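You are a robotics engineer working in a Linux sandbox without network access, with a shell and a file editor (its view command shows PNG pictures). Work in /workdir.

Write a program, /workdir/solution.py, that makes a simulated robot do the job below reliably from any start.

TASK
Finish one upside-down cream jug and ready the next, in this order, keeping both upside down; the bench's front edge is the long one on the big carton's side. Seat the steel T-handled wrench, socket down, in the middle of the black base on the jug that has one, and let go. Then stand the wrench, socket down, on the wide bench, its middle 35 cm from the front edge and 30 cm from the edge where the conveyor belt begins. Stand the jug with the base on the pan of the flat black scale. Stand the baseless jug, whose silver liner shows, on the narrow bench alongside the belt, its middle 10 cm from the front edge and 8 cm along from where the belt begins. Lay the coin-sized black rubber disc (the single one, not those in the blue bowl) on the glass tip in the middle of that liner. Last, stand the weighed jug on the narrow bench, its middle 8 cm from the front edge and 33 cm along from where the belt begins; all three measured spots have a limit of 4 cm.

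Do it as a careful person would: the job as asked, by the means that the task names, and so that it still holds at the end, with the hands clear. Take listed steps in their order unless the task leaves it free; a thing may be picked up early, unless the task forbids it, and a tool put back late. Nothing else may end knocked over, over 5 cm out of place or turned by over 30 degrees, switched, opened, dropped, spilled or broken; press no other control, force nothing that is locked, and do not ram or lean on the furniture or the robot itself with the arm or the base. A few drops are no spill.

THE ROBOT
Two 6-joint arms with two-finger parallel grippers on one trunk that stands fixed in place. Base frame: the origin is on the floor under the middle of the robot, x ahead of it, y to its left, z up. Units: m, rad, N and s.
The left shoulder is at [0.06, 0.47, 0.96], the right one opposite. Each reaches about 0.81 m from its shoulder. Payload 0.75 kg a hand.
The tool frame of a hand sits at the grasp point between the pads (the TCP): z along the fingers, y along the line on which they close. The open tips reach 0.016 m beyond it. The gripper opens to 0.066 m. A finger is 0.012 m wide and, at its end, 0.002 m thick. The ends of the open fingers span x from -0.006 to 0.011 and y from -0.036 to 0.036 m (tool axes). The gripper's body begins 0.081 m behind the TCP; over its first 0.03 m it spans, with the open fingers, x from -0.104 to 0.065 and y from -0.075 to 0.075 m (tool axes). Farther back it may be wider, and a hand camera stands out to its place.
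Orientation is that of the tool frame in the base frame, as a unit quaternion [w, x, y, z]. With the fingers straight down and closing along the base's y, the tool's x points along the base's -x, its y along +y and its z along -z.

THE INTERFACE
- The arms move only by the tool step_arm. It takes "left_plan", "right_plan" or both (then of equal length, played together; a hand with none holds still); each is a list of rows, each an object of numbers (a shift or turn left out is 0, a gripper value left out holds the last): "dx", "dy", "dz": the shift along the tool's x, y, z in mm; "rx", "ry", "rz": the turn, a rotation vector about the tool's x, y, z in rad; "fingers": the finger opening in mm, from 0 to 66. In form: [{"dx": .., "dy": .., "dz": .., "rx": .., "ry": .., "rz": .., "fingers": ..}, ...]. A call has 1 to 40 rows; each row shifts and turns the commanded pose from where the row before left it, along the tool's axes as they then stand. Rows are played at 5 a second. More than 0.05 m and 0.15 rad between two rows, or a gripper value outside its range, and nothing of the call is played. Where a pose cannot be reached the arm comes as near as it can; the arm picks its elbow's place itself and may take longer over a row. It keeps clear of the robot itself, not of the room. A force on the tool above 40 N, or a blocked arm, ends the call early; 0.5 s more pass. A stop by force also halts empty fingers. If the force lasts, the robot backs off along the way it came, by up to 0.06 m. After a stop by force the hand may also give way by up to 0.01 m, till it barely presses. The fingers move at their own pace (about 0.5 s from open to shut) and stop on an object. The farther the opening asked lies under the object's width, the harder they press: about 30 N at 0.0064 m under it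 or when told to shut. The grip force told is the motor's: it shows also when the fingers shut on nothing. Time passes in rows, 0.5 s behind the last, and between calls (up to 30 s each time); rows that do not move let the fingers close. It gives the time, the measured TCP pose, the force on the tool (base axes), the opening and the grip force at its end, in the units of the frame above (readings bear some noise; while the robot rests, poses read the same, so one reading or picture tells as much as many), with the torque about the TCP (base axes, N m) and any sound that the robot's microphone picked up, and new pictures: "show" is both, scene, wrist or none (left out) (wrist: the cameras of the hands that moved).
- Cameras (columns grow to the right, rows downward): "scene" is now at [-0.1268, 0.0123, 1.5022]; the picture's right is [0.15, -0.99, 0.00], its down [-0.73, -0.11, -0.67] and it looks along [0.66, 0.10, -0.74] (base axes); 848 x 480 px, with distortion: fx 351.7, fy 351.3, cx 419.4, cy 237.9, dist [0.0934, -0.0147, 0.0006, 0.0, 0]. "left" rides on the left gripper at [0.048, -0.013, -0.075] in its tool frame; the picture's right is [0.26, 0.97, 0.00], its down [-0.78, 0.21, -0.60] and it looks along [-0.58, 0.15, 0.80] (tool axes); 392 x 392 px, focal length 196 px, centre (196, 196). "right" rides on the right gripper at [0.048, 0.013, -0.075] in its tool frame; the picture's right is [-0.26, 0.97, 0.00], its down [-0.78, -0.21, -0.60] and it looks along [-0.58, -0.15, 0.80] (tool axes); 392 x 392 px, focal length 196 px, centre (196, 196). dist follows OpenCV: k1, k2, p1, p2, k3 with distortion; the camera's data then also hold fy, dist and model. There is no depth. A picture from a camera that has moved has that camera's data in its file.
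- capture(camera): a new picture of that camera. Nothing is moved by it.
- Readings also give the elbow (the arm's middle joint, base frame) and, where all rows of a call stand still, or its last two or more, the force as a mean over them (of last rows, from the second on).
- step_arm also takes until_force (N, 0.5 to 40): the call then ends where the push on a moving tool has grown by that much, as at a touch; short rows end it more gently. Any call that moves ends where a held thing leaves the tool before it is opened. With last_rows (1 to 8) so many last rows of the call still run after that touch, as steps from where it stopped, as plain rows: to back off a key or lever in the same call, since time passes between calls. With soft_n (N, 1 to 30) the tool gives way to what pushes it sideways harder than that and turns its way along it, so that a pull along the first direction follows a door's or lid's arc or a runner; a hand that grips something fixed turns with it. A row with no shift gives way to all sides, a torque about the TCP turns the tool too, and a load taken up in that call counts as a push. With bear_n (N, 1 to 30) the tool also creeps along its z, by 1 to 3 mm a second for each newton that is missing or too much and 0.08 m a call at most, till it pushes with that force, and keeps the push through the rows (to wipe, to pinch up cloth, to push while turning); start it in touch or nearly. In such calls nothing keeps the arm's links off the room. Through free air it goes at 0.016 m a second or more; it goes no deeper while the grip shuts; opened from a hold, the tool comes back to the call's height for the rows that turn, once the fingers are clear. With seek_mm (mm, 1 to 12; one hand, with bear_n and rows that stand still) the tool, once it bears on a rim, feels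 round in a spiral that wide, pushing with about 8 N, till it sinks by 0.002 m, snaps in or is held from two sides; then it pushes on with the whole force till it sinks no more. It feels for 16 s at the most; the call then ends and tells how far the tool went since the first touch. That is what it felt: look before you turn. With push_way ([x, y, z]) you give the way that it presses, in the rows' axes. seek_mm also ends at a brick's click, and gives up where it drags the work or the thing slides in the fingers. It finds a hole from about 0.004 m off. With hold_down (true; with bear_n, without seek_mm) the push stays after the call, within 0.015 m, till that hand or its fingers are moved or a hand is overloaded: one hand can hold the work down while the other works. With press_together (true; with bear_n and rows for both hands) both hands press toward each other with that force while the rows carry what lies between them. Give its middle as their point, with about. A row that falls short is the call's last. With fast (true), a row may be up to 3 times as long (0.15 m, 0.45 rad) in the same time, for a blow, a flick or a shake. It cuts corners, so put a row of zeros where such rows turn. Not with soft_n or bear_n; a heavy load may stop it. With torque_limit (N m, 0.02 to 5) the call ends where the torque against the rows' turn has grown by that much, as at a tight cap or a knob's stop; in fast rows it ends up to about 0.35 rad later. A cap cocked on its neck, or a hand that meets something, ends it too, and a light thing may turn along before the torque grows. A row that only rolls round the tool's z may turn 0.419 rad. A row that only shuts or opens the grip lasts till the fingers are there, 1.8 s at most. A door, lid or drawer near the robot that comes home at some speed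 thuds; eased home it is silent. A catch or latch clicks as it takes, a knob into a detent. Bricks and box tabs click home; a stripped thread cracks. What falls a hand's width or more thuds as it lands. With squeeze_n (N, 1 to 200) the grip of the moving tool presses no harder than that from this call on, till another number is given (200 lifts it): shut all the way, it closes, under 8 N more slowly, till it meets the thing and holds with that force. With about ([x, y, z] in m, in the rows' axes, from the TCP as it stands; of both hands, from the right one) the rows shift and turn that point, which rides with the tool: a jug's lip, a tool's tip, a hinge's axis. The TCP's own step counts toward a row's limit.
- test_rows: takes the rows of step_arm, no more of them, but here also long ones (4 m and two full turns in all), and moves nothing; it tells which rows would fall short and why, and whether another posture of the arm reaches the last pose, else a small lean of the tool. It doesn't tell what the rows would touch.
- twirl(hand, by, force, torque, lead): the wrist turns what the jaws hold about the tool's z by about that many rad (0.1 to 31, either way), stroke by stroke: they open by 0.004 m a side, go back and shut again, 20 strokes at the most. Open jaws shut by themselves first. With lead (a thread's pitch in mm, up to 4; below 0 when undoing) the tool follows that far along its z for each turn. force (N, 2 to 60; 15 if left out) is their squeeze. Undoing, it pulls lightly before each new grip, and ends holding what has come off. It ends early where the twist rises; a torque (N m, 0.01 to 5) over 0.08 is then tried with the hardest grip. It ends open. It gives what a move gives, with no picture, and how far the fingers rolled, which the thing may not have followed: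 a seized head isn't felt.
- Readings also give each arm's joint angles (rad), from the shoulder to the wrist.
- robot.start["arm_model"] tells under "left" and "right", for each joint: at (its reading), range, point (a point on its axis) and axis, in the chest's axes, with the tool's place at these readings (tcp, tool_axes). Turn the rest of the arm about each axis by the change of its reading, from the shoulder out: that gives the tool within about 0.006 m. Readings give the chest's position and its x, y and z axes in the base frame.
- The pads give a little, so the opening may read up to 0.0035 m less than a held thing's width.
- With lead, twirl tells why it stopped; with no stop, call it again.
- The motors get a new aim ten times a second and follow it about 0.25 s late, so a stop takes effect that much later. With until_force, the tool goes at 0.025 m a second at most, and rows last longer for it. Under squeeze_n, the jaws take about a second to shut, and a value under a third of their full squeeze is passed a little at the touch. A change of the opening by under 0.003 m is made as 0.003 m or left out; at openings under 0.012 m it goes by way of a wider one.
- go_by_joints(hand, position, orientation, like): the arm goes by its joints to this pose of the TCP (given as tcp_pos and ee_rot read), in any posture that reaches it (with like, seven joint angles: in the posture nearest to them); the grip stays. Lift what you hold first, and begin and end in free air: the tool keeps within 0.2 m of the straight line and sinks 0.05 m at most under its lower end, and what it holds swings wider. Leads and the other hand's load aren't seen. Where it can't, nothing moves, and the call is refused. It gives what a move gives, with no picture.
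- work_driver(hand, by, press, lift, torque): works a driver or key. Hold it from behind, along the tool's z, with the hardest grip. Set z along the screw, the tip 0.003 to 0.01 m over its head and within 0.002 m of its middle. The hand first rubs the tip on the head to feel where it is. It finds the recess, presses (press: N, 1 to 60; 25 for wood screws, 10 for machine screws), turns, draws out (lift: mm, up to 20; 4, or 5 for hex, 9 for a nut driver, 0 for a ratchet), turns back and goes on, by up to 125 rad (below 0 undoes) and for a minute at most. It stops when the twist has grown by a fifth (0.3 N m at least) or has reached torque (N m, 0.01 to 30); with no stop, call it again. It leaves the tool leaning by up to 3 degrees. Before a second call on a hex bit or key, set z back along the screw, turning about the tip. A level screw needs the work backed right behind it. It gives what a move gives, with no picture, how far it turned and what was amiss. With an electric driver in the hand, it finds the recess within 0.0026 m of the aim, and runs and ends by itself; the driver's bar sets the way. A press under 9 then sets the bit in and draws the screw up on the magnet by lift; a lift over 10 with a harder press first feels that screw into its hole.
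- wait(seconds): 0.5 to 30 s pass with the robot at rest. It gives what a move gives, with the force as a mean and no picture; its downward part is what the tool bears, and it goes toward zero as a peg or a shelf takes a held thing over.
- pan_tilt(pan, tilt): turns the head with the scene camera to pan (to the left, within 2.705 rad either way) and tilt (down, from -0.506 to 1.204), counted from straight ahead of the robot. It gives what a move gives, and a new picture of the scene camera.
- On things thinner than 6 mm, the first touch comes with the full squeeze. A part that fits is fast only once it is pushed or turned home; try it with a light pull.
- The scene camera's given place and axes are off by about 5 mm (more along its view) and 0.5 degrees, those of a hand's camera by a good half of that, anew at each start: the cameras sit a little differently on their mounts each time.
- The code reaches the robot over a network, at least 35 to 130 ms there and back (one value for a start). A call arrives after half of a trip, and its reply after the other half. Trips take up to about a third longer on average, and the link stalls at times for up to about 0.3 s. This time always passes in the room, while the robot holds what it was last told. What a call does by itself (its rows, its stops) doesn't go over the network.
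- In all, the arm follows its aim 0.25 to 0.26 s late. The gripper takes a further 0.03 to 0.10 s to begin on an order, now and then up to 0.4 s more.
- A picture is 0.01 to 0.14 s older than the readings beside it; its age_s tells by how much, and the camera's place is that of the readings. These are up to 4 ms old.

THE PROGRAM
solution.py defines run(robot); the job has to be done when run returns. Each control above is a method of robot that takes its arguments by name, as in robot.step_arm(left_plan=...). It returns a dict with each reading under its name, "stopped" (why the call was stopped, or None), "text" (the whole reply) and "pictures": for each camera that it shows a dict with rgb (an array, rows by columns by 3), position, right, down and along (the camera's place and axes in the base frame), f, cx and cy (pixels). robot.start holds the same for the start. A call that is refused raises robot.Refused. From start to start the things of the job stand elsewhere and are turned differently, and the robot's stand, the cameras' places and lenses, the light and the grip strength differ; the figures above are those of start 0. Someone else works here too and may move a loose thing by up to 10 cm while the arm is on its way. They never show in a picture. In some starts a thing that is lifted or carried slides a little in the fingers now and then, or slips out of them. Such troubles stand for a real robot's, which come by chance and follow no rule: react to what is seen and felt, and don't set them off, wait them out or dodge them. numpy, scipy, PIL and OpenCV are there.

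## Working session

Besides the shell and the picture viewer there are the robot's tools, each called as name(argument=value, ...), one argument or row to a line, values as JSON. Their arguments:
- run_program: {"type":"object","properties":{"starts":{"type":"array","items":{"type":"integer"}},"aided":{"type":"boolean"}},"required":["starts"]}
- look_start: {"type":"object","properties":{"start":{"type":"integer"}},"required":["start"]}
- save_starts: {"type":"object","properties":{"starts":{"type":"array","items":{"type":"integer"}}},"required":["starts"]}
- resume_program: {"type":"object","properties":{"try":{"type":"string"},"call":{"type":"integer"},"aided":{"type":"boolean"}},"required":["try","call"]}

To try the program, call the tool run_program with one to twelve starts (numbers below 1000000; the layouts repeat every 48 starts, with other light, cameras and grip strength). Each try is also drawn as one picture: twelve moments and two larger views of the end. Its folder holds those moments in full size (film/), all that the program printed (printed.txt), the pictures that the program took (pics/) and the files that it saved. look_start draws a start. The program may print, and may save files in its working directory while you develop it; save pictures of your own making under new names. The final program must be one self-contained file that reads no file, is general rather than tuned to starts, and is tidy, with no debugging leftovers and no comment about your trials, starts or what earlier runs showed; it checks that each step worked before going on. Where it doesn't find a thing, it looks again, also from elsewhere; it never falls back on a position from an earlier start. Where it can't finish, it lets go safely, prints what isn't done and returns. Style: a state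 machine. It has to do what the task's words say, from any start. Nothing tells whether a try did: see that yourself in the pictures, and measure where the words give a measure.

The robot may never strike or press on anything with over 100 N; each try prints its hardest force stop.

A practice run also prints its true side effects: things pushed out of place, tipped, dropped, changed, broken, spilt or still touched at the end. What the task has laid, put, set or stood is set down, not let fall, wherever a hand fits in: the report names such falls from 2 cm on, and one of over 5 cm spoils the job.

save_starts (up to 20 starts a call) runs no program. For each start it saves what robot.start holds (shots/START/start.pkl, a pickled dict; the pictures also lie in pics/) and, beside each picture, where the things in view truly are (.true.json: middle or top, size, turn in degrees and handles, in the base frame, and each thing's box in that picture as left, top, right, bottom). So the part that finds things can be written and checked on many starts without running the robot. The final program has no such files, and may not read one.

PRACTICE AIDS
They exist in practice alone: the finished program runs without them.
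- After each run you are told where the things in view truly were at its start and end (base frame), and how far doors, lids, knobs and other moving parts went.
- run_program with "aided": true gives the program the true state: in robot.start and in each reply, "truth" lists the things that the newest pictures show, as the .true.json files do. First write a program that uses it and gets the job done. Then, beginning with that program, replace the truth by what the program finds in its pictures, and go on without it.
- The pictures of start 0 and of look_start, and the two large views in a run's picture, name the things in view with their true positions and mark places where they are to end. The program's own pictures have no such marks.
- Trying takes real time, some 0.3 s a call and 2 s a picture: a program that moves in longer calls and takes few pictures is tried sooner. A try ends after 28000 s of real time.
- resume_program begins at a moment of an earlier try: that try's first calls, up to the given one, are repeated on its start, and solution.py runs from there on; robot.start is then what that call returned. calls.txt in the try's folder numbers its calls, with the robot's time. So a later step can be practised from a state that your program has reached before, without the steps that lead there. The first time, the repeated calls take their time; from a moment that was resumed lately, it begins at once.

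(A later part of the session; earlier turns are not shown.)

View /workdir/view/a.png

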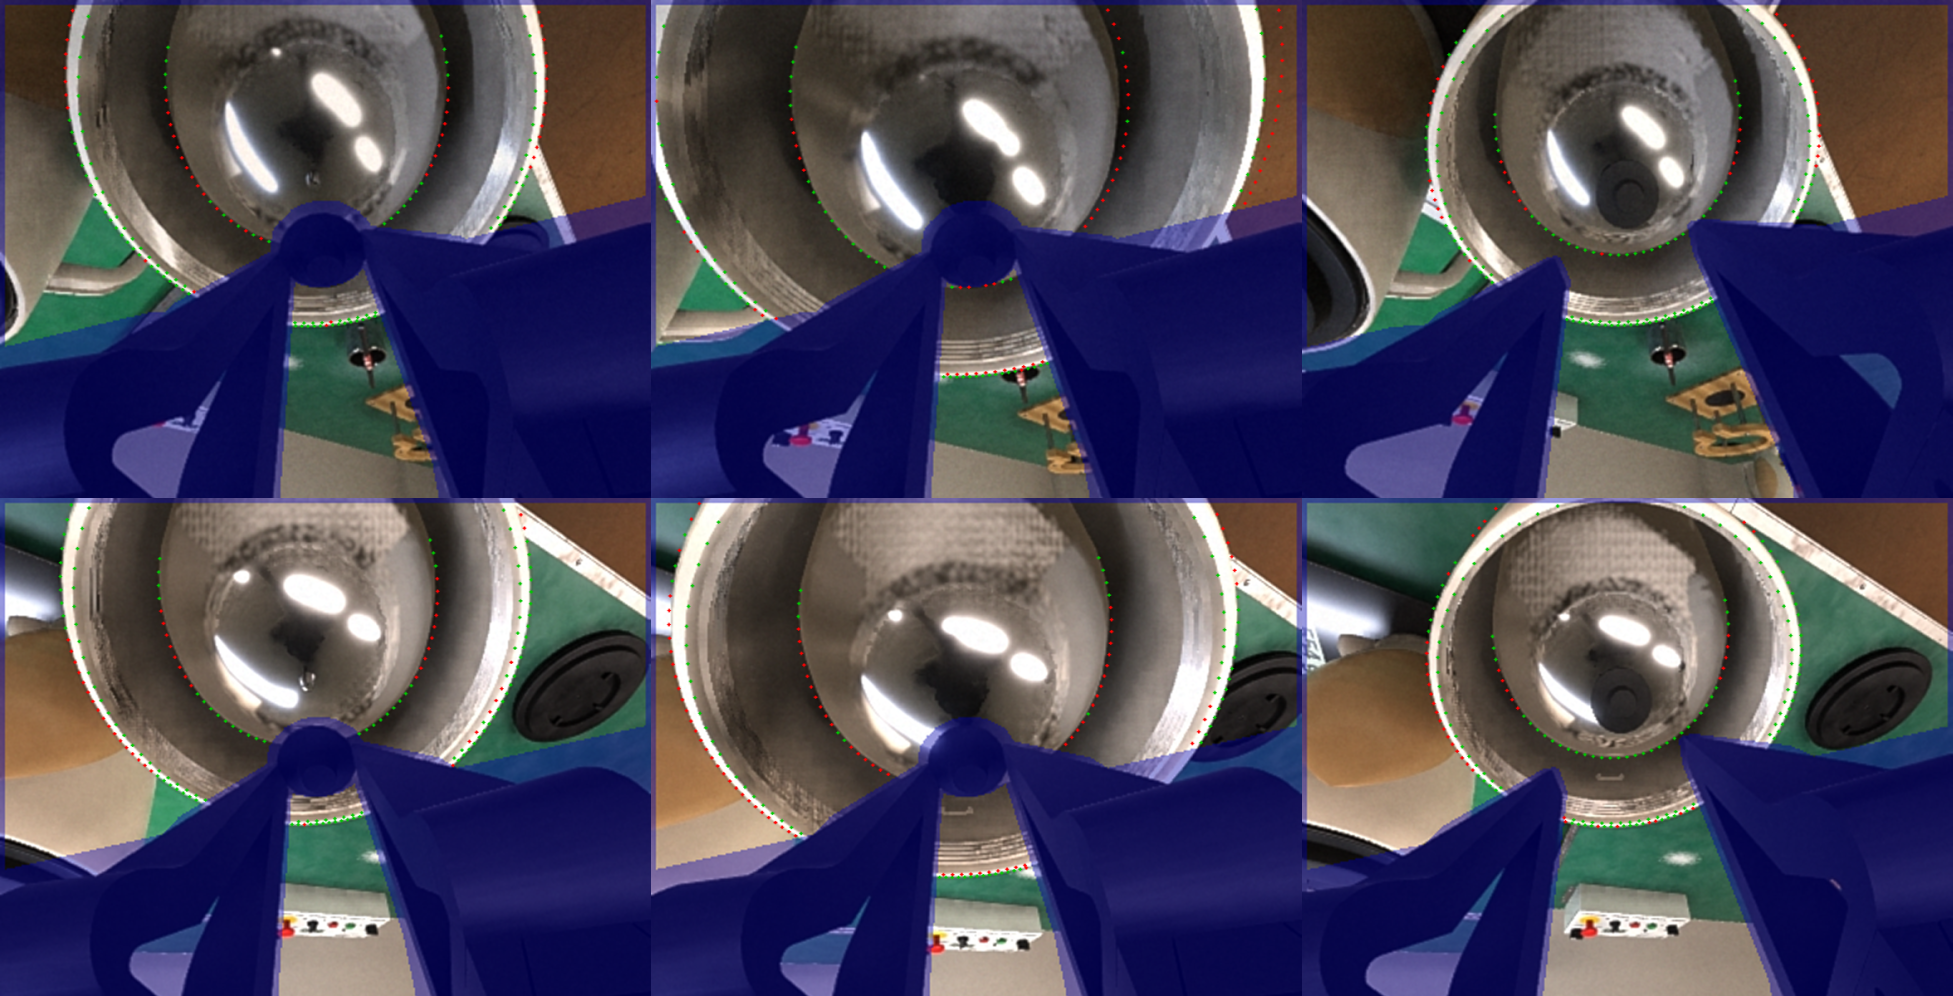

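```bash
cd /workdir && wc -l src/*.py && cat build.sh && cat src/p0*.py && cat src/p1*.py
```

```text
   97 src/p0_head.py
  353 src/p1_shapes.py
  227 src/p2_vision.py
  281 src/p3_arm.py
   62 src/p4_holds.py
  304 src/p5_cell.py
  262 src/p6_job.py
 1586 total
#!/bin/bash
cd /workdir && cat src/p*.py > dev/job.py
"""Finishes one upside-down jug and readies the next, as a state machine.

The head camera finds the bench and the things. A hand's own camera then measures each thing
against the fingers before it is taken, and every step is checked before the next one begins.
"""
from contextlib import suppress
from copy import copy
from itertools import groupby, product
from typing import NamedTuple

import cv2
import numpy as np
from scipy.spatial.transform import Rotation

# ---------------------------------------------------------------- geometry

AHEAD, LEFT, UP = np.eye(3)


class Trouble(Exception):
    """A step did not work; the state machine looks again and retries."""


class Refusal(Trouble):
    """The robot did not take a call, and nothing has moved."""


def unit(v):
    return v / np.maximum(np.linalg.norm(v, axis=-1, keepdims=True), 1e-12)


def length(v):
    return np.linalg.norm(v, axis=-1)


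def wrap(angle, period=2 * np.pi):
    return (angle + period / 2) % period - period / 2


def turn(vector):
    return cv2.Rodrigues(np.asarray(vector, float))[0]


def turn_of(R):
    return Rotation.from_matrix(R).as_rotvec()


def heading(angle):
    return np.stack([np.cos(angle), np.sin(angle), np.zeros_like(angle, float)], -1)


def bearing(v):
    return np.arctan2(v[1], v[0])


def grid(*axes):
    return np.stack(np.meshgrid(*axes, indexing="ij"), -1).reshape(-1, len(axes))


class Pose(NamedTuple):
    p: np.ndarray
    R: np.ndarray

    def __matmul__(self, other):
        return Pose(self.p + self.R @ other.p, self.R @ other.R)

    def inverse(self):
        return Pose(-self.R.T @ self.p, self.R.T)

    def put(self, points):
        return points @ self.R.T + self.p

    def local(self, points):
        return (points - self.p) @ self.R

    def shifted(self, by):
        return Pose(self.p + by, self.R)

    def turned(self, by, about):
        R = turn(by)
        return Pose(about + R @ (self.p - about), R @ self.R)

    def yaw(self):
        return bearing(self.R[:, 0])

    def tilt(self):
        """The turn that has taken the z axis away from the vertical."""
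        return unit(np.cross(UP, self.R[:, 2])) * np.arccos(np.clip(self.R[2, 2], -1, 1))


def upright(p, yaw=0.0):
    return Pose(np.array(p, float), turn(yaw * UP))


def fingers_down(p, yaw, lean):
    """Fingers down, leaning forward toward the heading yaw and closing across it; the camera is behind."""
    return Pose(np.array(p, float), turn(yaw * UP) @ turn((np.pi - lean) * LEFT))


# ---------------------------------------------------------------- the things' shapes
# An outline is a table of rows: point, tangent, outward direction, and how the logarithms of red,
# green and blue change on the way out.

CREAM, BRIGHT, DARK, ANY = (-1.2, 0.0, 0.9), (-0.6, -0.4, 0.0), (0.3, 0.7, 0.0), (0.0, 0.0, 0.0)
ON_GREEN = (-0.6, 1.0, 0.0)
NO_OUTLINE = np.zeros((0, 12))


def rows_of(points, tangents, outward, contrast):
    return np.hstack([np.broadcast_to(part, (len(points), np.shape(part)[-1]))
                      for part in (points, tangents, outward, contrast)])


def circle(radius, z, count, contrast):
    out = heading(np.linspace(0, 2 * np.pi, count, endpoint=False))
    return rows_of(radius * out + z * UP, np.cross(UP, out), out, contrast)


def segment(a, b, outward, count, contrast):
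    return rows_of(np.linspace(a, b, count), unit(np.subtract(b, a)), outward, contrast)


def rectangle(middle, half_x, half_y, rounding, count, contrast):
    sides = [(s * AHEAD, half_x, LEFT * (half_y - rounding)) for s in (1, -1)]
    sides += [(s * LEFT, half_y, AHEAD * (half_x - rounding)) for s in (1, -1)]
    return np.vstack([segment(middle + out * half - span, middle + out * half + span, out, count, contrast)
                      for out, half, span in sides])


def flanks(z, radius, eye, contrast):
    """The two side lines of an upright body of revolution, as seen from the eye."""
    slope = np.gradient(radius, z)
    cosine = (radius + slope * (eye[2] - z)) / length(eye[:2])
    keep = np.tile(np.abs(cosine) < 0.97, 2)
    half = np.arccos(np.clip(cosine, -1, 1))
    out = heading(bearing(eye) + np.r_[half, -half])
    points = np.tile(radius, 2)[:, None] * out + np.tile(z, 2)[:, None] * UP
    normal = out - np.tile(slope, 2)[:, None] * UP
    return rows_of(points, unit(np.cross(normal, eye - points)), normal, contrast)[keep]


def tube(path, half_width, half_depth, eye, contrast):
    """The two side lines of a bar whose path lies in the x-z plane; its width lies along y."""
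    along = unit(np.gradient(path, axis=0))
    across, out = np.cross(along, LEFT), unit(np.cross(along, eye - path))
    wide, deep = half_width * out[:, 1:2], half_depth * (out * across).sum(1, keepdims=True)
    reach = (half_width * wide * LEFT + half_depth * deep * across) / np.hypot(wide, deep)
    return np.vstack([rows_of(path + s * reach, along, s * out, contrast) for s in (1, -1)])


def egg(middle, half_axes, eye, count, contrast):
    """The outline of an ellipsoid."""
    sight = (eye - middle) / half_axes
    first, angles = unit(np.cross(sight, [0.6, 0.8, 0.0])), np.linspace(0, 2 * np.pi, count, endpoint=False)[:, None]
    out = np.cos(angles) * first + np.sin(angles) * np.cross(unit(sight), first)
    points = sight / (sight @ sight) + out * np.sqrt(max(1 - 1 / (sight @ sight), 0))
    return rows_of(middle + points * half_axes, unit(np.cross(sight, out) * half_axes), unit(points / half_axes), contrast)


def cylinder_gap(points, radius, low, high):
    side, end = length(points[..., :2]) - radius, np.maximum(points[..., 2] - high, low - points[..., 2])
    return np.where((side > 0) & (end > 0), np.hypot(side, end), np.maximum(side, end))


class Shape:
    """A thing in its own frame: the origin is under its axis, on what it stands on."""

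    top = 0.0                  # height of the part that is seen best
    symmetry = 2 * np.pi       # the turn after which it looks the same
    middle = np.zeros(3)       # the point that is put on a measured spot
    least_share = 0.45         # of its outline in view that must lie on edges of the picture
    least_count = 35           # of such points

    def flare(self, eye):
        """By how much a thin bright rim seems wider on each side."""
        return 0.002 * min(length(eye - self.top * UP), 0.4)

    def dense(self, count, eye):
        """The number of points on a line: more of them from close by, where only a part is in view."""
        return int(count * np.clip(0.3 / length(eye - self.top * UP), 1, 2.5))

    def round_outline(self, eye):
        return NO_OUTLINE

    def turning_outline(self, eye):
        return NO_OUTLINE

    def hulls(self, eye):
        """Sets of points whose hulls together cover it."""
        return [self.round_outline(eye)[:, :3], self.turning_outline(eye)[:, :3]]

    def gap(self, points):
        """Distance to the surface, below zero inside."""
        return np.ones(points.shape[:-1])

    def room(self, points):
        """The same, for keeping clear of it."""
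        return self.gap(points)

    def has_colour(self, view, pose):
        return True

    def outline(self, eye, round_part=True, turning_part=True):
        """The rows that the thing does not hide itself."""
        rows = np.vstack([self.round_outline(eye) if round_part else NO_OUTLINE,
                          self.turning_outline(eye) if turning_part else NO_OUTLINE])
        steps = np.minimum(length(eye - rows[:, :3]), 0.25)[:, None] * np.linspace(0.1, 1, 36) ** 2
        sight = rows[:, None, :3] + unit(eye - rows[:, :3])[:, None] * steps[..., None]
        return rows[self.gap(sight).min(1, initial=1) > -0.0006]


class Jug(Shape):
    """Upside down, with its handle toward x and its spout opposite."""

    top = 0.242
    middle = 0.0125 * AHEAD    # halfway between the axis and the middle with the handle counted in
    RIM, BORE = 0.0763, 0.0739
    HEIGHTS = np.array([0.02, 0.06, 0.11, 0.16, 0.20, 0.242])
    RADII = np.array([0.0485, 0.0603, 0.0713, 0.0756, 0.0773, 0.0777])
    HANDLE = np.array([[0.086, 0, 0.197], [0.100, 0, 0.190], [0.111, 0, 0.170], [0.118, 0, 0.140], [0.122, 0, 0.110],
                       [0.120, 0, 0.080], [0.113, 0, 0.051], [0.104, 0, 0.037], [0.082, 0, 0.035]])
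    HANDLE_SIZE = np.array([0.0114, 0.0057])
    SPOUT = np.array([[-0.050, 0, 0.028], [-0.060, 0, 0.015]])
    SPOUT_SIZE = 0.017

    def radius(self, z):
        return np.interp(z, self.HEIGHTS, self.RADII)

    def round_outline(self, eye):
        z = np.linspace(0.03, 0.232, 22)
        wall = np.interp(length(eye[:2]), [0.07, 0.12], [0.0, 0.0013])    # from the side, the wall shows past the rim
        rim = circle(self.RIM + wall + self.flare(eye), self.top, self.dense(60, eye), CREAM)
        return np.vstack([flanks(z, self.radius(z), eye, CREAM), rim[rim[:, 6:9] @ eye < self.RIM]])

    def handle(self, eye):
        path = np.vstack([np.linspace(a, b, 3, endpoint=False) for a, b in zip(self.HANDLE, self.HANDLE[1:])])
        return tube(path, *self.HANDLE_SIZE, eye, CREAM)

    def spout(self, eye):
        end = egg(self.SPOUT[1], self.SPOUT_SIZE, eye, 20, CREAM)
        return np.vstack([tube(np.linspace(*self.SPOUT, 5), self.SPOUT_SIZE, self.SPOUT_SIZE, eye, CREAM),
                          end[end[:, 6:9] @ unit(self.SPOUT[1] - self.SPOUT[0]) > 0.15]])

    def turning_outline(self, eye):
        """Handle and spout, less what runs along the body's outline; before the body they are cream on cream."""
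        rows = np.vstack([self.handle(eye), self.spout(eye)])
        sight = rows[:, None, :3] + unit(eye - rows[:, :3])[:, None] * np.linspace(-0.2, 0.25, 46)[:, None]
        passes = Jug.gap(self, sight).min(1)
        rows[passes < 0, 9:] = ANY
        return rows[np.abs(passes) > 0.006]

    def hulls(self, eye):
        return [part(eye)[:, :3] for part in (self.round_outline, self.handle, self.spout)]

    def gap(self, points):
        return cylinder_gap(points, self.radius(points[..., 2]) - 0.0005, 0.0, self.top)

    def room(self, points):
        return np.minimum(self.gap(points), length(points[..., None, :] - self.HANDLE).min(-1) - 0.015)

    def skin(self):
        rings = [circle(radius, z, 20, ANY)[:, :3] for radius, z in zip(self.RADII, self.HEIGHTS)]
        return np.vstack(rings + [self.HANDLE + 0.008 * AHEAD])

    def darkness(self, view, pose):
        """How much darker the top's middle is than the body."""
        eye = pose.local(view.pose.p)
        body = circle(0.0755, self.top, 40, ANY)[:, :3]
        if length(eye[:2]) > 0.2:
            body = 0.077 * heading(bearing(eye) + np.linspace(-0.8, 0.8, 15)) + 0.2 * UP
        return view.colour(pose.put(body))[0] - view.colour(pose.put(circle(0.052, self.top, 40, ANY)[:, :3]))[0]


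class BasedJug(Jug):
    SEAT, LIP = 0.244, 0.0095  # the height of the floor in the base's middle, and of the ring over it
    RING, RECESS, CROWN = 0.061, 0.0371, 0.2532
    LUG_HALF, LUG_TOP = 0.0019, 0.2522

    def round_outline(self, eye):
        return np.vstack([super().round_outline(eye), circle(self.RECESS, self.CROWN, self.dense(32, eye), ANY),
                          circle(self.BORE - self.flare(eye), self.top, self.dense(70, eye), DARK)])

    def turning_outline(self, eye):
        lugs = [segment(0.029 * out + side, 0.0352 * out + side, side - self.LUG_TOP * UP, 5, BRIGHT)
                for out in heading(np.arange(4) * np.pi / 2)
                for side in np.outer([1, -1], self.LUG_HALF * np.cross(UP, out)) + self.LUG_TOP * UP]
        return np.vstack([super().turning_outline(eye), *lugs[:8 * (length(eye - self.top * UP) < 0.3)]])

    def gap(self, points):
        return np.minimum(super().gap(points), cylinder_gap(points, self.RING, 0.2, self.CROWN - 0.001))

    def has_colour(self, view, pose):
        return self.darkness(view, pose) > 0.4


class BaselessJug(Jug):
    SEAT, LIP = 0.223, 0.007   # the height of the liner's dome, and of the glass tip over it
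    LINER = np.array([0.0635, 0.0635, 0.042])

    def round_outline(self, eye):
        bore = circle(self.BORE - self.flare(eye), self.top, self.dense(40, eye), ANY)
        return np.vstack([super().round_outline(eye), bore])

    def liner(self, eye):
        """The dome's outline, as far as it shows through the opening."""
        rows = egg((self.SEAT - self.LINER[2]) * UP, self.LINER, eye, self.dense(36, eye), ANY)
        opening = rows[:, :3] + (eye - rows[:, :3]) * (self.top - rows[:, 2:3]) / (eye[2] - rows[:, 2:3])
        return rows[(length(opening[:, :2]) < self.BORE - 0.004) & (rows[:, 2] > 0.185)]

    def outline(self, eye, round_part=True, turning_part=True):
        near = round_part and length(eye - self.top * UP) < 0.35
        return np.vstack([super().outline(eye, round_part, turning_part), self.liner(eye) if near else NO_OUTLINE])

    def has_colour(self, view, pose):
        return self.darkness(view, pose) < 0.9


class Wrench(Shape):
    """Socket down, with its rod along x."""

    top = 0.06
    symmetry = np.pi
    leanings = [0.07, 0.15]    # beside its seat
    OUTER, INNER, RIM_HEIGHT = 0.035, 0.0323, 0.0604
    ROD_HEIGHT, ROD_HALF, ROD_RADIUS, TAPE_RADIUS = 0.0663, 0.11, 0.0048, 0.0061

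    def round_outline(self, eye):
        count, z = self.dense(40, eye), np.linspace(0.006, 0.05, self.dense(8, eye))
        return np.vstack([circle(self.OUTER + self.flare(eye), self.RIM_HEIGHT, count, BRIGHT),
                          circle(self.INNER - self.flare(eye), self.RIM_HEIGHT, count, DARK),
                          flanks(z, np.full(len(z), self.OUTER), eye, ANY), circle(self.OUTER, 0.0, count, ANY)])

    def rod(self, count):
        return np.linspace(-1, 1, count)[:, None] * (self.ROD_HALF - 0.004) * AHEAD + self.ROD_HEIGHT * UP

    def turning_outline(self, eye):
        rod = self.rod(self.dense(36, eye))
        radius = np.where(np.abs(rod[:, :1]) < 0.024, self.TAPE_RADIUS, self.ROD_RADIUS)
        return tube(rod, radius, radius, eye, ANY)

    def hulls(self, eye):
        rod = self.rod(23)[:, None] + np.roll(circle(self.ROD_RADIUS, 0.0, 8, ANY)[:, :3], 1, 1)
        return [self.round_outline(eye)[:, :3], rod.reshape(-1, 3)]

    def gap(self, points):
        on_rod = np.clip(points[..., :1], -self.ROD_HALF, self.ROD_HALF) * AHEAD + self.ROD_HEIGHT * UP
        return np.minimum(cylinder_gap(points, self.OUTER, 0.0, self.top), length(points - on_rod) - self.ROD_RADIUS)

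    def skin(self):
        return np.vstack([self.rod(11)] + [circle(self.OUTER, z, 12, ANY)[:, :3] for z in (0.0, self.top)])


class Disc(Shape):
    top = 0.002
    symmetry = 0.0
    least_share, least_count = 0.7, 12
    leanings = [0.45]          # beside its seat
    RADIUS, EDGE, KNOB, HEIGHT = 0.0145, 0.0012, 0.0059, 0.0073

    def __init__(self, squash=1.0):
        self.squash = squash   # of its width along y, between the fingers

    def round_outline(self, eye):
        rim = circle(self.RADIUS - self.flare(eye), 0.0, self.dense(32, eye), DARK)
        rim[rim[:, 6:9] @ eye < 0, 2] = self.EDGE
        knob = circle(self.KNOB, self.HEIGHT, 20, np.negative(DARK))
        rows = np.vstack([rim, knob[(knob[:, 6:9] @ eye > 0) & (length(eye) < 0.2)]])
        rows[:, [1, 4]] *= self.squash
        return rows

    def skin(self):
        return circle(self.RADIUS, 0.0, 6, ANY)[:, :3]

    def has_colour(self, view, pose):
        """Black and not green, with brighter things all round it."""
        own = view.colour(pose.put(np.vstack([circle(r, self.top, 16, ANY)[:, :3] for r in (0.005, 0.01)])))
        around = view.colours(pose.put(np.vstack([circle(r, 0.0, 24, ANY)[:, :3] for r in (0.021, 0.03)])))
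        return len(around) > 15 and np.mean(around[:, 1] > own[1] + 0.3) > 0.75 and own[1] - own[0] < 0.25


class Stack(Shape):
    """The tall pile of spare bases, which the hands must keep off."""

    top = 0.19
    symmetry = 0.0
    RADIUS = 0.072

    def round_outline(self, eye):
        rim = circle(self.RADIUS, self.top, 40, DARK)
        return np.vstack([flanks(np.linspace(0.01, 0.18, 20), np.full(20, self.RADIUS), eye, DARK),
                          rim[rim[:, 6:9] @ eye < self.RADIUS], circle(self.RADIUS, 0.0, 40, DARK)])

    def gap(self, points):
        return cylinder_gap(points, self.RADIUS, 0.0, self.top)


class Scale(Shape):
    """Its display lies toward -y."""

    top = 0.018
    middle = np.array([0.0, 0.018, 0.0])
    HALF = np.array([0.085, 0.11])
    DISPLAY = np.array([0.016, -0.087, 0.019, 0.0135])

    def turning_outline(self, eye):
        return np.vstack([rectangle(self.top * UP, *self.HALF, 0.015, 20, ON_GREEN),
                          rectangle(np.r_[self.DISPLAY[:2], self.top], *self.DISPLAY[2:], 0.003, 4, BRIGHT)])

    def room(self, points):
        return np.max(np.abs(points) - [*self.HALF, self.top], -1)


class Bench(Shape):
    """The origin is where the front edge meets the line at which the belt begins; x points inward."""

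    least_share = 0.4
    WHITE, GREY = (1.0, -0.3, 0.0), (-0.9, 1.0, 0.0)

    def turning_outline(self, eye):
        return np.vstack([segment((0.012, -0.5, 0), (0.012, 0.5, 0), -AHEAD, 50, self.WHITE),
                          segment((0.0, -0.5, 0), (0.0, 0.5, 0), -AHEAD, 25, BRIGHT),
                          segment((0.42, 0.0, 0), (0.9, 0.0, 0), LEFT, 35, self.GREY),
                          segment((0.42, -0.016, 0), (0.9, -0.016, 0), -LEFT, 35, self.GREY),
                          segment((0.346, -0.2, 0), (0.346, -0.01, 0), -AHEAD, 12, BRIGHT),
                          segment((0.391, -0.2, 0), (0.391, -0.025, 0), AHEAD, 12, BRIGHT)])


class Fingers(Shape):
    """In the tool's frame. The y of a point on a finger is counted from its pad."""

    EDGES = np.array([[[0.0, -0.2, 18.1], [-20.7, 5.5, -37.5]],
                      [[7.9, 0.8, 17.9], [12.2, 10.4, -3.5]],
                      [[5.8, 0.2, 15.6], [2.2, 0.1, 15.4]]]) / 1000
    BLADE = np.array([[8, -0.5, 16], [0, -0.5, 16], [8, 2.5, 16], [0, 2.5, 16], [15.5, 17, -18], [13, 2, -18],
                      [-25, 6, -48], [-25, 30, -48], [15, 25, -40], [15, 4, -40]]) / 1000
    KNUCKLE = np.array([[x, y, z] for x, z in ((-22, -50), (-22, -70), (20, -32), (27, -42), (27, -70))
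                        for y in (4, 60)]) / 1000

    def __init__(self, opening):
        self.opening = opening

    def both(self, points):
        return [(points + self.opening / 2 * LEFT) * [1, side, 1] for side in (1, -1)]

    def turning_outline(self, eye):
        return np.vstack([segment(*edge, out, count, DARK) for edges, side in zip(self.both(self.EDGES), (1, -1))
                          for edge, out, count in zip(edges, (-side * LEFT, side * LEFT + UP, UP), (30, 16, 6))])

    def hulls(self, eye):
        return self.both(self.BLADE) + self.both(self.KNUCKLE)
```

```bash
cd /workdir && cat src/p2*.py
```

```text
# ---------------------------------------------------------------- seeing

def camera_of(picture):
    u, _, vt = np.linalg.svd(np.array([picture["right"], picture["down"], picture["along"]], float).T)
    return Pose(np.array(picture["position"], float), u @ vt)


class View:
    """A picture with its camera, whose axes are the picture's right, its down and the line of sight."""

    def __init__(self, picture, pose=None):
        self.pose = pose or camera_of(picture)
        self.focal = np.array([picture["f"], picture.get("fy", picture["f"])], float)
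        self.centre = np.array([picture["cx"], picture["cy"]], float) - 0.5
        self.distortion = np.array(picture.get("dist", np.zeros(5)), float)
        self.rgb = picture["rgb"]
        self.image = np.log(cv2.GaussianBlur(picture["rgb"].astype(np.float32), (0, 0), 0.7) + 12)
        soft = cv2.GaussianBlur(self.image, (0, 0), 1.1)
        self.slopes = [cv2.Sobel(soft, cv2.CV_32F, *way, scale=0.125) for way in ((1, 0), (0, 1))]
        self.free = np.pad(np.ones(np.subtract(self.image.shape[:2], 6), np.uint8), 3)

    def project(self, points):
        q = self.pose.local(points)
        depth = np.maximum(q[..., 2], 1e-3)
        x, y = q[..., 0] / depth, q[..., 1] / depth
        if self.distortion.any():
            k1, k2, p1, p2, k3 = self.distortion
            r2 = np.minimum(x * x + y * y, 3.0)
            g = 1 + r2 * (k1 + r2 * (k2 + r2 * k3))
            x, y = x * g + 2 * p1 * x * y + p2 * (r2 + 2 * x * x), y * g + p1 * (r2 + 2 * y * y) + 2 * p2 * x * y
        return np.stack([x, y], -1) * self.focal + self.centre

    def sample(self, image, pixels):
        flat = np.clip(pixels, -1e4, 1e4).astype(np.float32).reshape(-1, 2)
        sheet = np.pad(flat, ((0, 512 - len(flat) % 512), (0, 0))).reshape(-1, 512, 2)
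        values = cv2.remap(image, sheet, None, cv2.INTER_LINEAR).reshape((-1,) + image.shape[2:])
        return values[:len(flat)].reshape(pixels.shape[:-1] + image.shape[2:])

    def sees(self, pixels):
        return self.sample(self.free, pixels) > 0

    def colours(self, points):
        """Logarithms of red, green and blue at those of the points that are in view."""
        pixels = self.project(points)
        return self.sample(self.image, pixels)[self.sees(pixels)]

    def colour(self, points):
        values = self.colours(points)
        return np.median(values, 0) if len(values) else np.full(3, np.nan)

    def hide(self, points):
        """Takes the hull of the points out of the part of the picture that is looked at."""
        points = points[self.pose.local(points)[:, 2] > 0.004]
        if len(points) > 2:
            hull = cv2.convexHull(np.clip(self.project(points), -3000, 3000).round().astype(np.int32))
            cv2.fillPoly(self.free, [hull], 0)
            cv2.polylines(self.free, [hull], True, 0, 4)

    def without(self, *things):
        """This view less what the given (shape, pose) pairs cover."""
        view = copy(self)
        view.free = self.free.copy()
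        for shape, pose in things:
            for points in shape.hulls(pose.local(self.pose.p)):
                view.hide(pose.put(points))
        return view

    def lay(self, rows, pose):
        """Pixels of an outline, and its outward normals in the picture."""
        points = pose.put(rows[:, :3])
        pixels = self.project(points)
        along = self.project(points + 1e-4 * rows[:, 3:6] @ pose.R.T) - pixels
        outward = self.project(points + 1e-4 * rows[:, 6:9] @ pose.R.T) - pixels
        normals = unit(along[:, ::-1] * [1, -1])
        return pixels, normals * np.where((normals * outward).sum(1) < 0, -1, 1)[:, None]

    def match(self, rows, pose, shifts):
        """For each shift of the pose, a score for the outline's points lying on slopes of their kind."""
        normals = self.lay(rows, pose)[1]
        pixels = self.project(pose.put(rows[:, :3]) + shifts[:, None])
        right, down = (self.sample(slope, pixels) for slope in self.slopes)
        across = step_of(right * normals[:, :1] + down * normals[:, 1:], rows[:, 9:])
        along = step_of(right * normals[:, 1:] - down * normals[:, :1], rows[:, 9:])
        return ((np.clip((across - np.abs(along)) / 0.04, -0.3, 1) - 0.25) * self.sees(pixels)).sum(1)

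    def edges(self, pixels, normals, contrast, reach):
        """How far along each normal the best edge of its kind lies, and how much it is to be trusted."""
        steps = np.arange(-reach - 1, reach + 1.01, 0.5)
        at = pixels[:, None] + normals[:, None] * steps[:, None]
        values, seen = self.sample(self.image, at), self.sees(at)
        slope = step_of(values[:, 2:] - values[:, :-2], contrast[:, None]) * (seen[:, 2:] & seen[:, :-2])
        before, here, after, offsets = slope[:, :-2], slope[:, 1:-1], slope[:, 2:], steps[2:-2]
        peaks = np.where((here >= after) & (here > before) & seen[:, 4:] & seen[:, :-4], np.maximum(here, 0), 0)
        best = np.argmax(np.sqrt(peaks) * (1 - 0.5 * (offsets / reach) ** 2), 1)
        a, b, c, peak = (part[np.arange(len(pixels)), best] for part in (before, here, after, peaks))
        between = np.clip(0.25 * (a - c) / np.minimum(a - 2 * b + c, -1e-6), -0.5, 0.5)
        return offsets[best] + between, np.clip(peak / 0.04 - 0.5, 0, 1) * self.sees(pixels)


def step_of(change, contrast):
    """The size of a change of colour, counted with its sign where a kind of contrast is expected."""
    signed, size = np.einsum("...i,...i", change, contrast), np.sqrt(np.einsum("...i,...i", change, change))
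    return np.where(contrast.any(-1), signed, 0.5 * size)


class Sighting(NamedTuple):
    pose: Pose
    share: float    # of the outline in view that lies on edges
    count: int      # points of the outline that lie on edges

    def merit(self):
        """Points on edges count for a sighting, the other points in view against it."""
        return self.count * (1.6 - 0.6 / max(self.share, 0.01))


def fit(view, shape, pose, spread, expected=None, reaches=(6, 4, 2.5, 2, 1.5)):
    """Moves the pose till the outline lies on the picture's edges.

    spread: how far it may lie from the expected pose, as shifts of the shape's top and as turns."""
    expected, spread, top = expected or pose, np.array(spread, float), shape.top * UP
    for reach in reaches:
        rows = shape.outline(pose.local(view.pose.p))
        pixels, normals = view.lay(rows, pose)
        offsets, trust = view.edges(pixels, normals, rows[:, 9:], reach)
        targets = pixels + normals * offsets[:, None]
        for _ in range(3):
            points, pivot = pose.put(rows[:, :3]), pose.put(top)
            pixels = view.project(points)
            miss = ((targets - pixels) * normals).sum(1)
            pull = np.stack([((view.project(points + 1e-5 * e) - pixels) * normals).sum(1) * 1e5 for e in np.eye(3)], 1)
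            J = np.hstack([pull, np.cross(points - pivot, pull)]) * spread
            weight = trust / (1 + (miss / max(0.5, reach / 4)) ** 2)
            off = np.r_[pivot - expected.put(top), turn_of(pose.R @ expected.R.T)] / spread
            step = spread * np.linalg.solve(J.T @ (J * weight[:, None]) + np.eye(6), J.T @ (weight * miss) - off)
            pose = pose.turned(step[3:], pivot).shifted(step[:3])
    count = int(((trust > 0.5) & (np.abs(miss) < 0.9)).sum())
    return Sighting(pose, count / max(view.sees(pixels).sum(), 1), count)


def shows(view, shape, seen):
    return seen.share >= shape.least_share and seen.count >= shape.least_count and shape.has_colour(view, seen.pose)


def search(view, shape, near, extent, turns, most):
    """The poses that suit the picture best: up to extent (x, y, z) from near, turned by one of the turns."""
    step = 2.5 * length(near.put(shape.top * UP) - view.pose.p) / view.focal[0]
    tiles = np.ceil(np.array(extent[:2]) / 0.04).astype(int)
    half = np.r_[extent[:2] / tiles, extent[2]]
    shifts = grid(*[np.linspace(-h, h, 2 * int(h / s + 0.5) + 1) * (h > s / 2) for h, s in zip(half, (step, step, 2 * step))])
    rough = []
    for middle in grid(*[h * np.arange(1 - n, n, 2) for h, n in zip(half, (*tiles, 1))]):
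        pose = near.shifted(middle)
        scores = view.match(shape.outline(pose.local(view.pose.p), turning_part=False), pose, shifts)
        rough.append((scores.max(), pose, scores))
    found, is_round = [], len(shape.round_outline(AHEAD + UP)) > 0
    for best, pose, scores in sorted(rough, key=lambda tile: -tile[0])[:2 * most if is_round else None]:
        good = np.argsort(-scores)[:12 if is_round else None]
        for angle in turns:
            turned = pose.turned(angle * UP, pose.p)
            rows = shape.outline(turned.local(view.pose.p), round_part=False)
            total = scores[good] + view.match(rows, turned, shifts[good])
            found.append((total.max(), turned.shifted(shifts[good[total.argmax()]])))
    poses = []
    for _, pose in sorted(found, key=lambda item: -item[0]):
        if len(poses) < most and all(length(pose.p - other.p) > 3 * step or abs(wrap(pose.yaw() - other.yaw())) > 0.5
                                     for other in poses):
            poses.append(pose)
    return poses


def find(view, shape, near, extent, spread, swing=0.12, most=3):
    """The best sighting of the shape up to extent from near and turned by up to swing, or None."""
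    swing, best = min(swing, shape.symmetry / 2), None
    turns = np.linspace(-swing, swing, 2 * int(swing / (0.04 if swing < 0.5 else 0.09)) + 1)
    for pose in search(view, shape, near, np.array(extent, float), turns, most):
        expected = Pose(np.r_[pose.p[:2], near.p[2]], pose.R)
        seen = fit(view, shape, pose, spread, expected)
        if shows(view, shape, seen) and (not best or seen.merit() > best.merit()):
            best = seen
    return best


def find_held(view, shape, tool, last):
    """The best sighting of a thing that may have slid or swung between the pads since its last pose."""
    spread = [0.004, 0.004, 0.004, 0.06, 0.06, 0.015]
    unmoved = fit(view, shape, last, spread)
    if unmoved.share > 0.8:
        return unmoved
    shifts, tried = grid(np.linspace(-0.015, 0.015, 21), [0.0], np.linspace(-0.006, 0.015, 12)) @ tool.R.T, []
    level = unit(np.cross(tool.R[:, 1], UP))
    for swing, roll in grid(np.linspace(-0.24, 0.24, 9), np.linspace(-0.12, 0.12, 7)):
        pose = last.turned(swing * tool.R[:, 1] + roll * level, tool.p)
        scores = view.match(shape.outline(pose.local(view.pose.p), turning_part=False), pose, shifts)
        tried.append((scores.max(), pose.shifted(shifts[scores.argmax()])))
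    starts = [pose for _, pose in sorted(tried, key=lambda item: -item[0])[:10]]
    best = max([unmoved] + [fit(view, shape, pose, spread) for pose in starts], key=Sighting.merit)
    if isinstance(shape, Jug):
        spun = [best.pose @ upright(np.zeros(3), by) for by in np.linspace(-0.24, 0.24, 8)]
        best = max([best] + [fit(view, shape, pose, spread, reaches=(3, 2, 1.5)) for pose in spun], key=Sighting.merit)
    return best


def find_resting(view, shape, seat):
    """The best sighting of a thing that lies in its seat, or beside it and leaning."""
    spread, tried = [0.003, 0.003, 0.003, 0.06, 0.06, 0.04], []
    shifts = grid(*[np.linspace(-0.012, 0.012, 17)] * 2, [0.0, 0.004, 0.008])
    for lean, toward in [(0.0, 0.0), *grid(shape.leanings, np.arange(8) * np.pi / 4)]:
        pose = seat.turned(lean * heading(toward), seat.p)
        scores = view.match(shape.outline(pose.local(view.pose.p)), pose, shifts)
        tried.append((scores.max(), pose.shifted(shifts[scores.argmax()])))
    starts = [seat] + [pose for _, pose in sorted(tried, key=lambda item: -item[0])[:5]]
    return max((fit(view, shape, pose, spread, reaches=(3, 2.5, 2, 1.5)) for pose in starts), key=Sighting.merit)


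def find_fingers(pictures, stated, opening):
    """How the dark fingers lie if their hand's camera sits as stated, from the brightest pixels of its pictures."""
    view = View(dict(pictures[0], rgb=np.max([picture["rgb"] for picture in pictures], 0)), stated)
    fingers, home = Fingers(opening), upright(np.zeros(3))
    rows, shifts = fingers.turning_outline(None), grid(*[np.arange(-10, 11) / 1000] * 3)
    rows = rows[rows[:, 2] > 0.0]
    grey, normals = cv2.GaussianBlur(view.image.mean(2), (0, 0), 1.3), view.lay(rows, home)[1]
    pixels = view.project(rows[:, :3] + shifts[:, None])
    outside = np.minimum(view.sample(grey, pixels + 2 * normals), view.sample(grey, pixels + 6 * normals))
    rough = home.shifted(shifts[(outside - view.sample(grey, pixels - 2 * normals)).sum(1).argmax()])
    return fit(view, fingers, rough, [0.003] * 3 + [0.005] * 3, home, reaches=(3, 2.5, 2))
```

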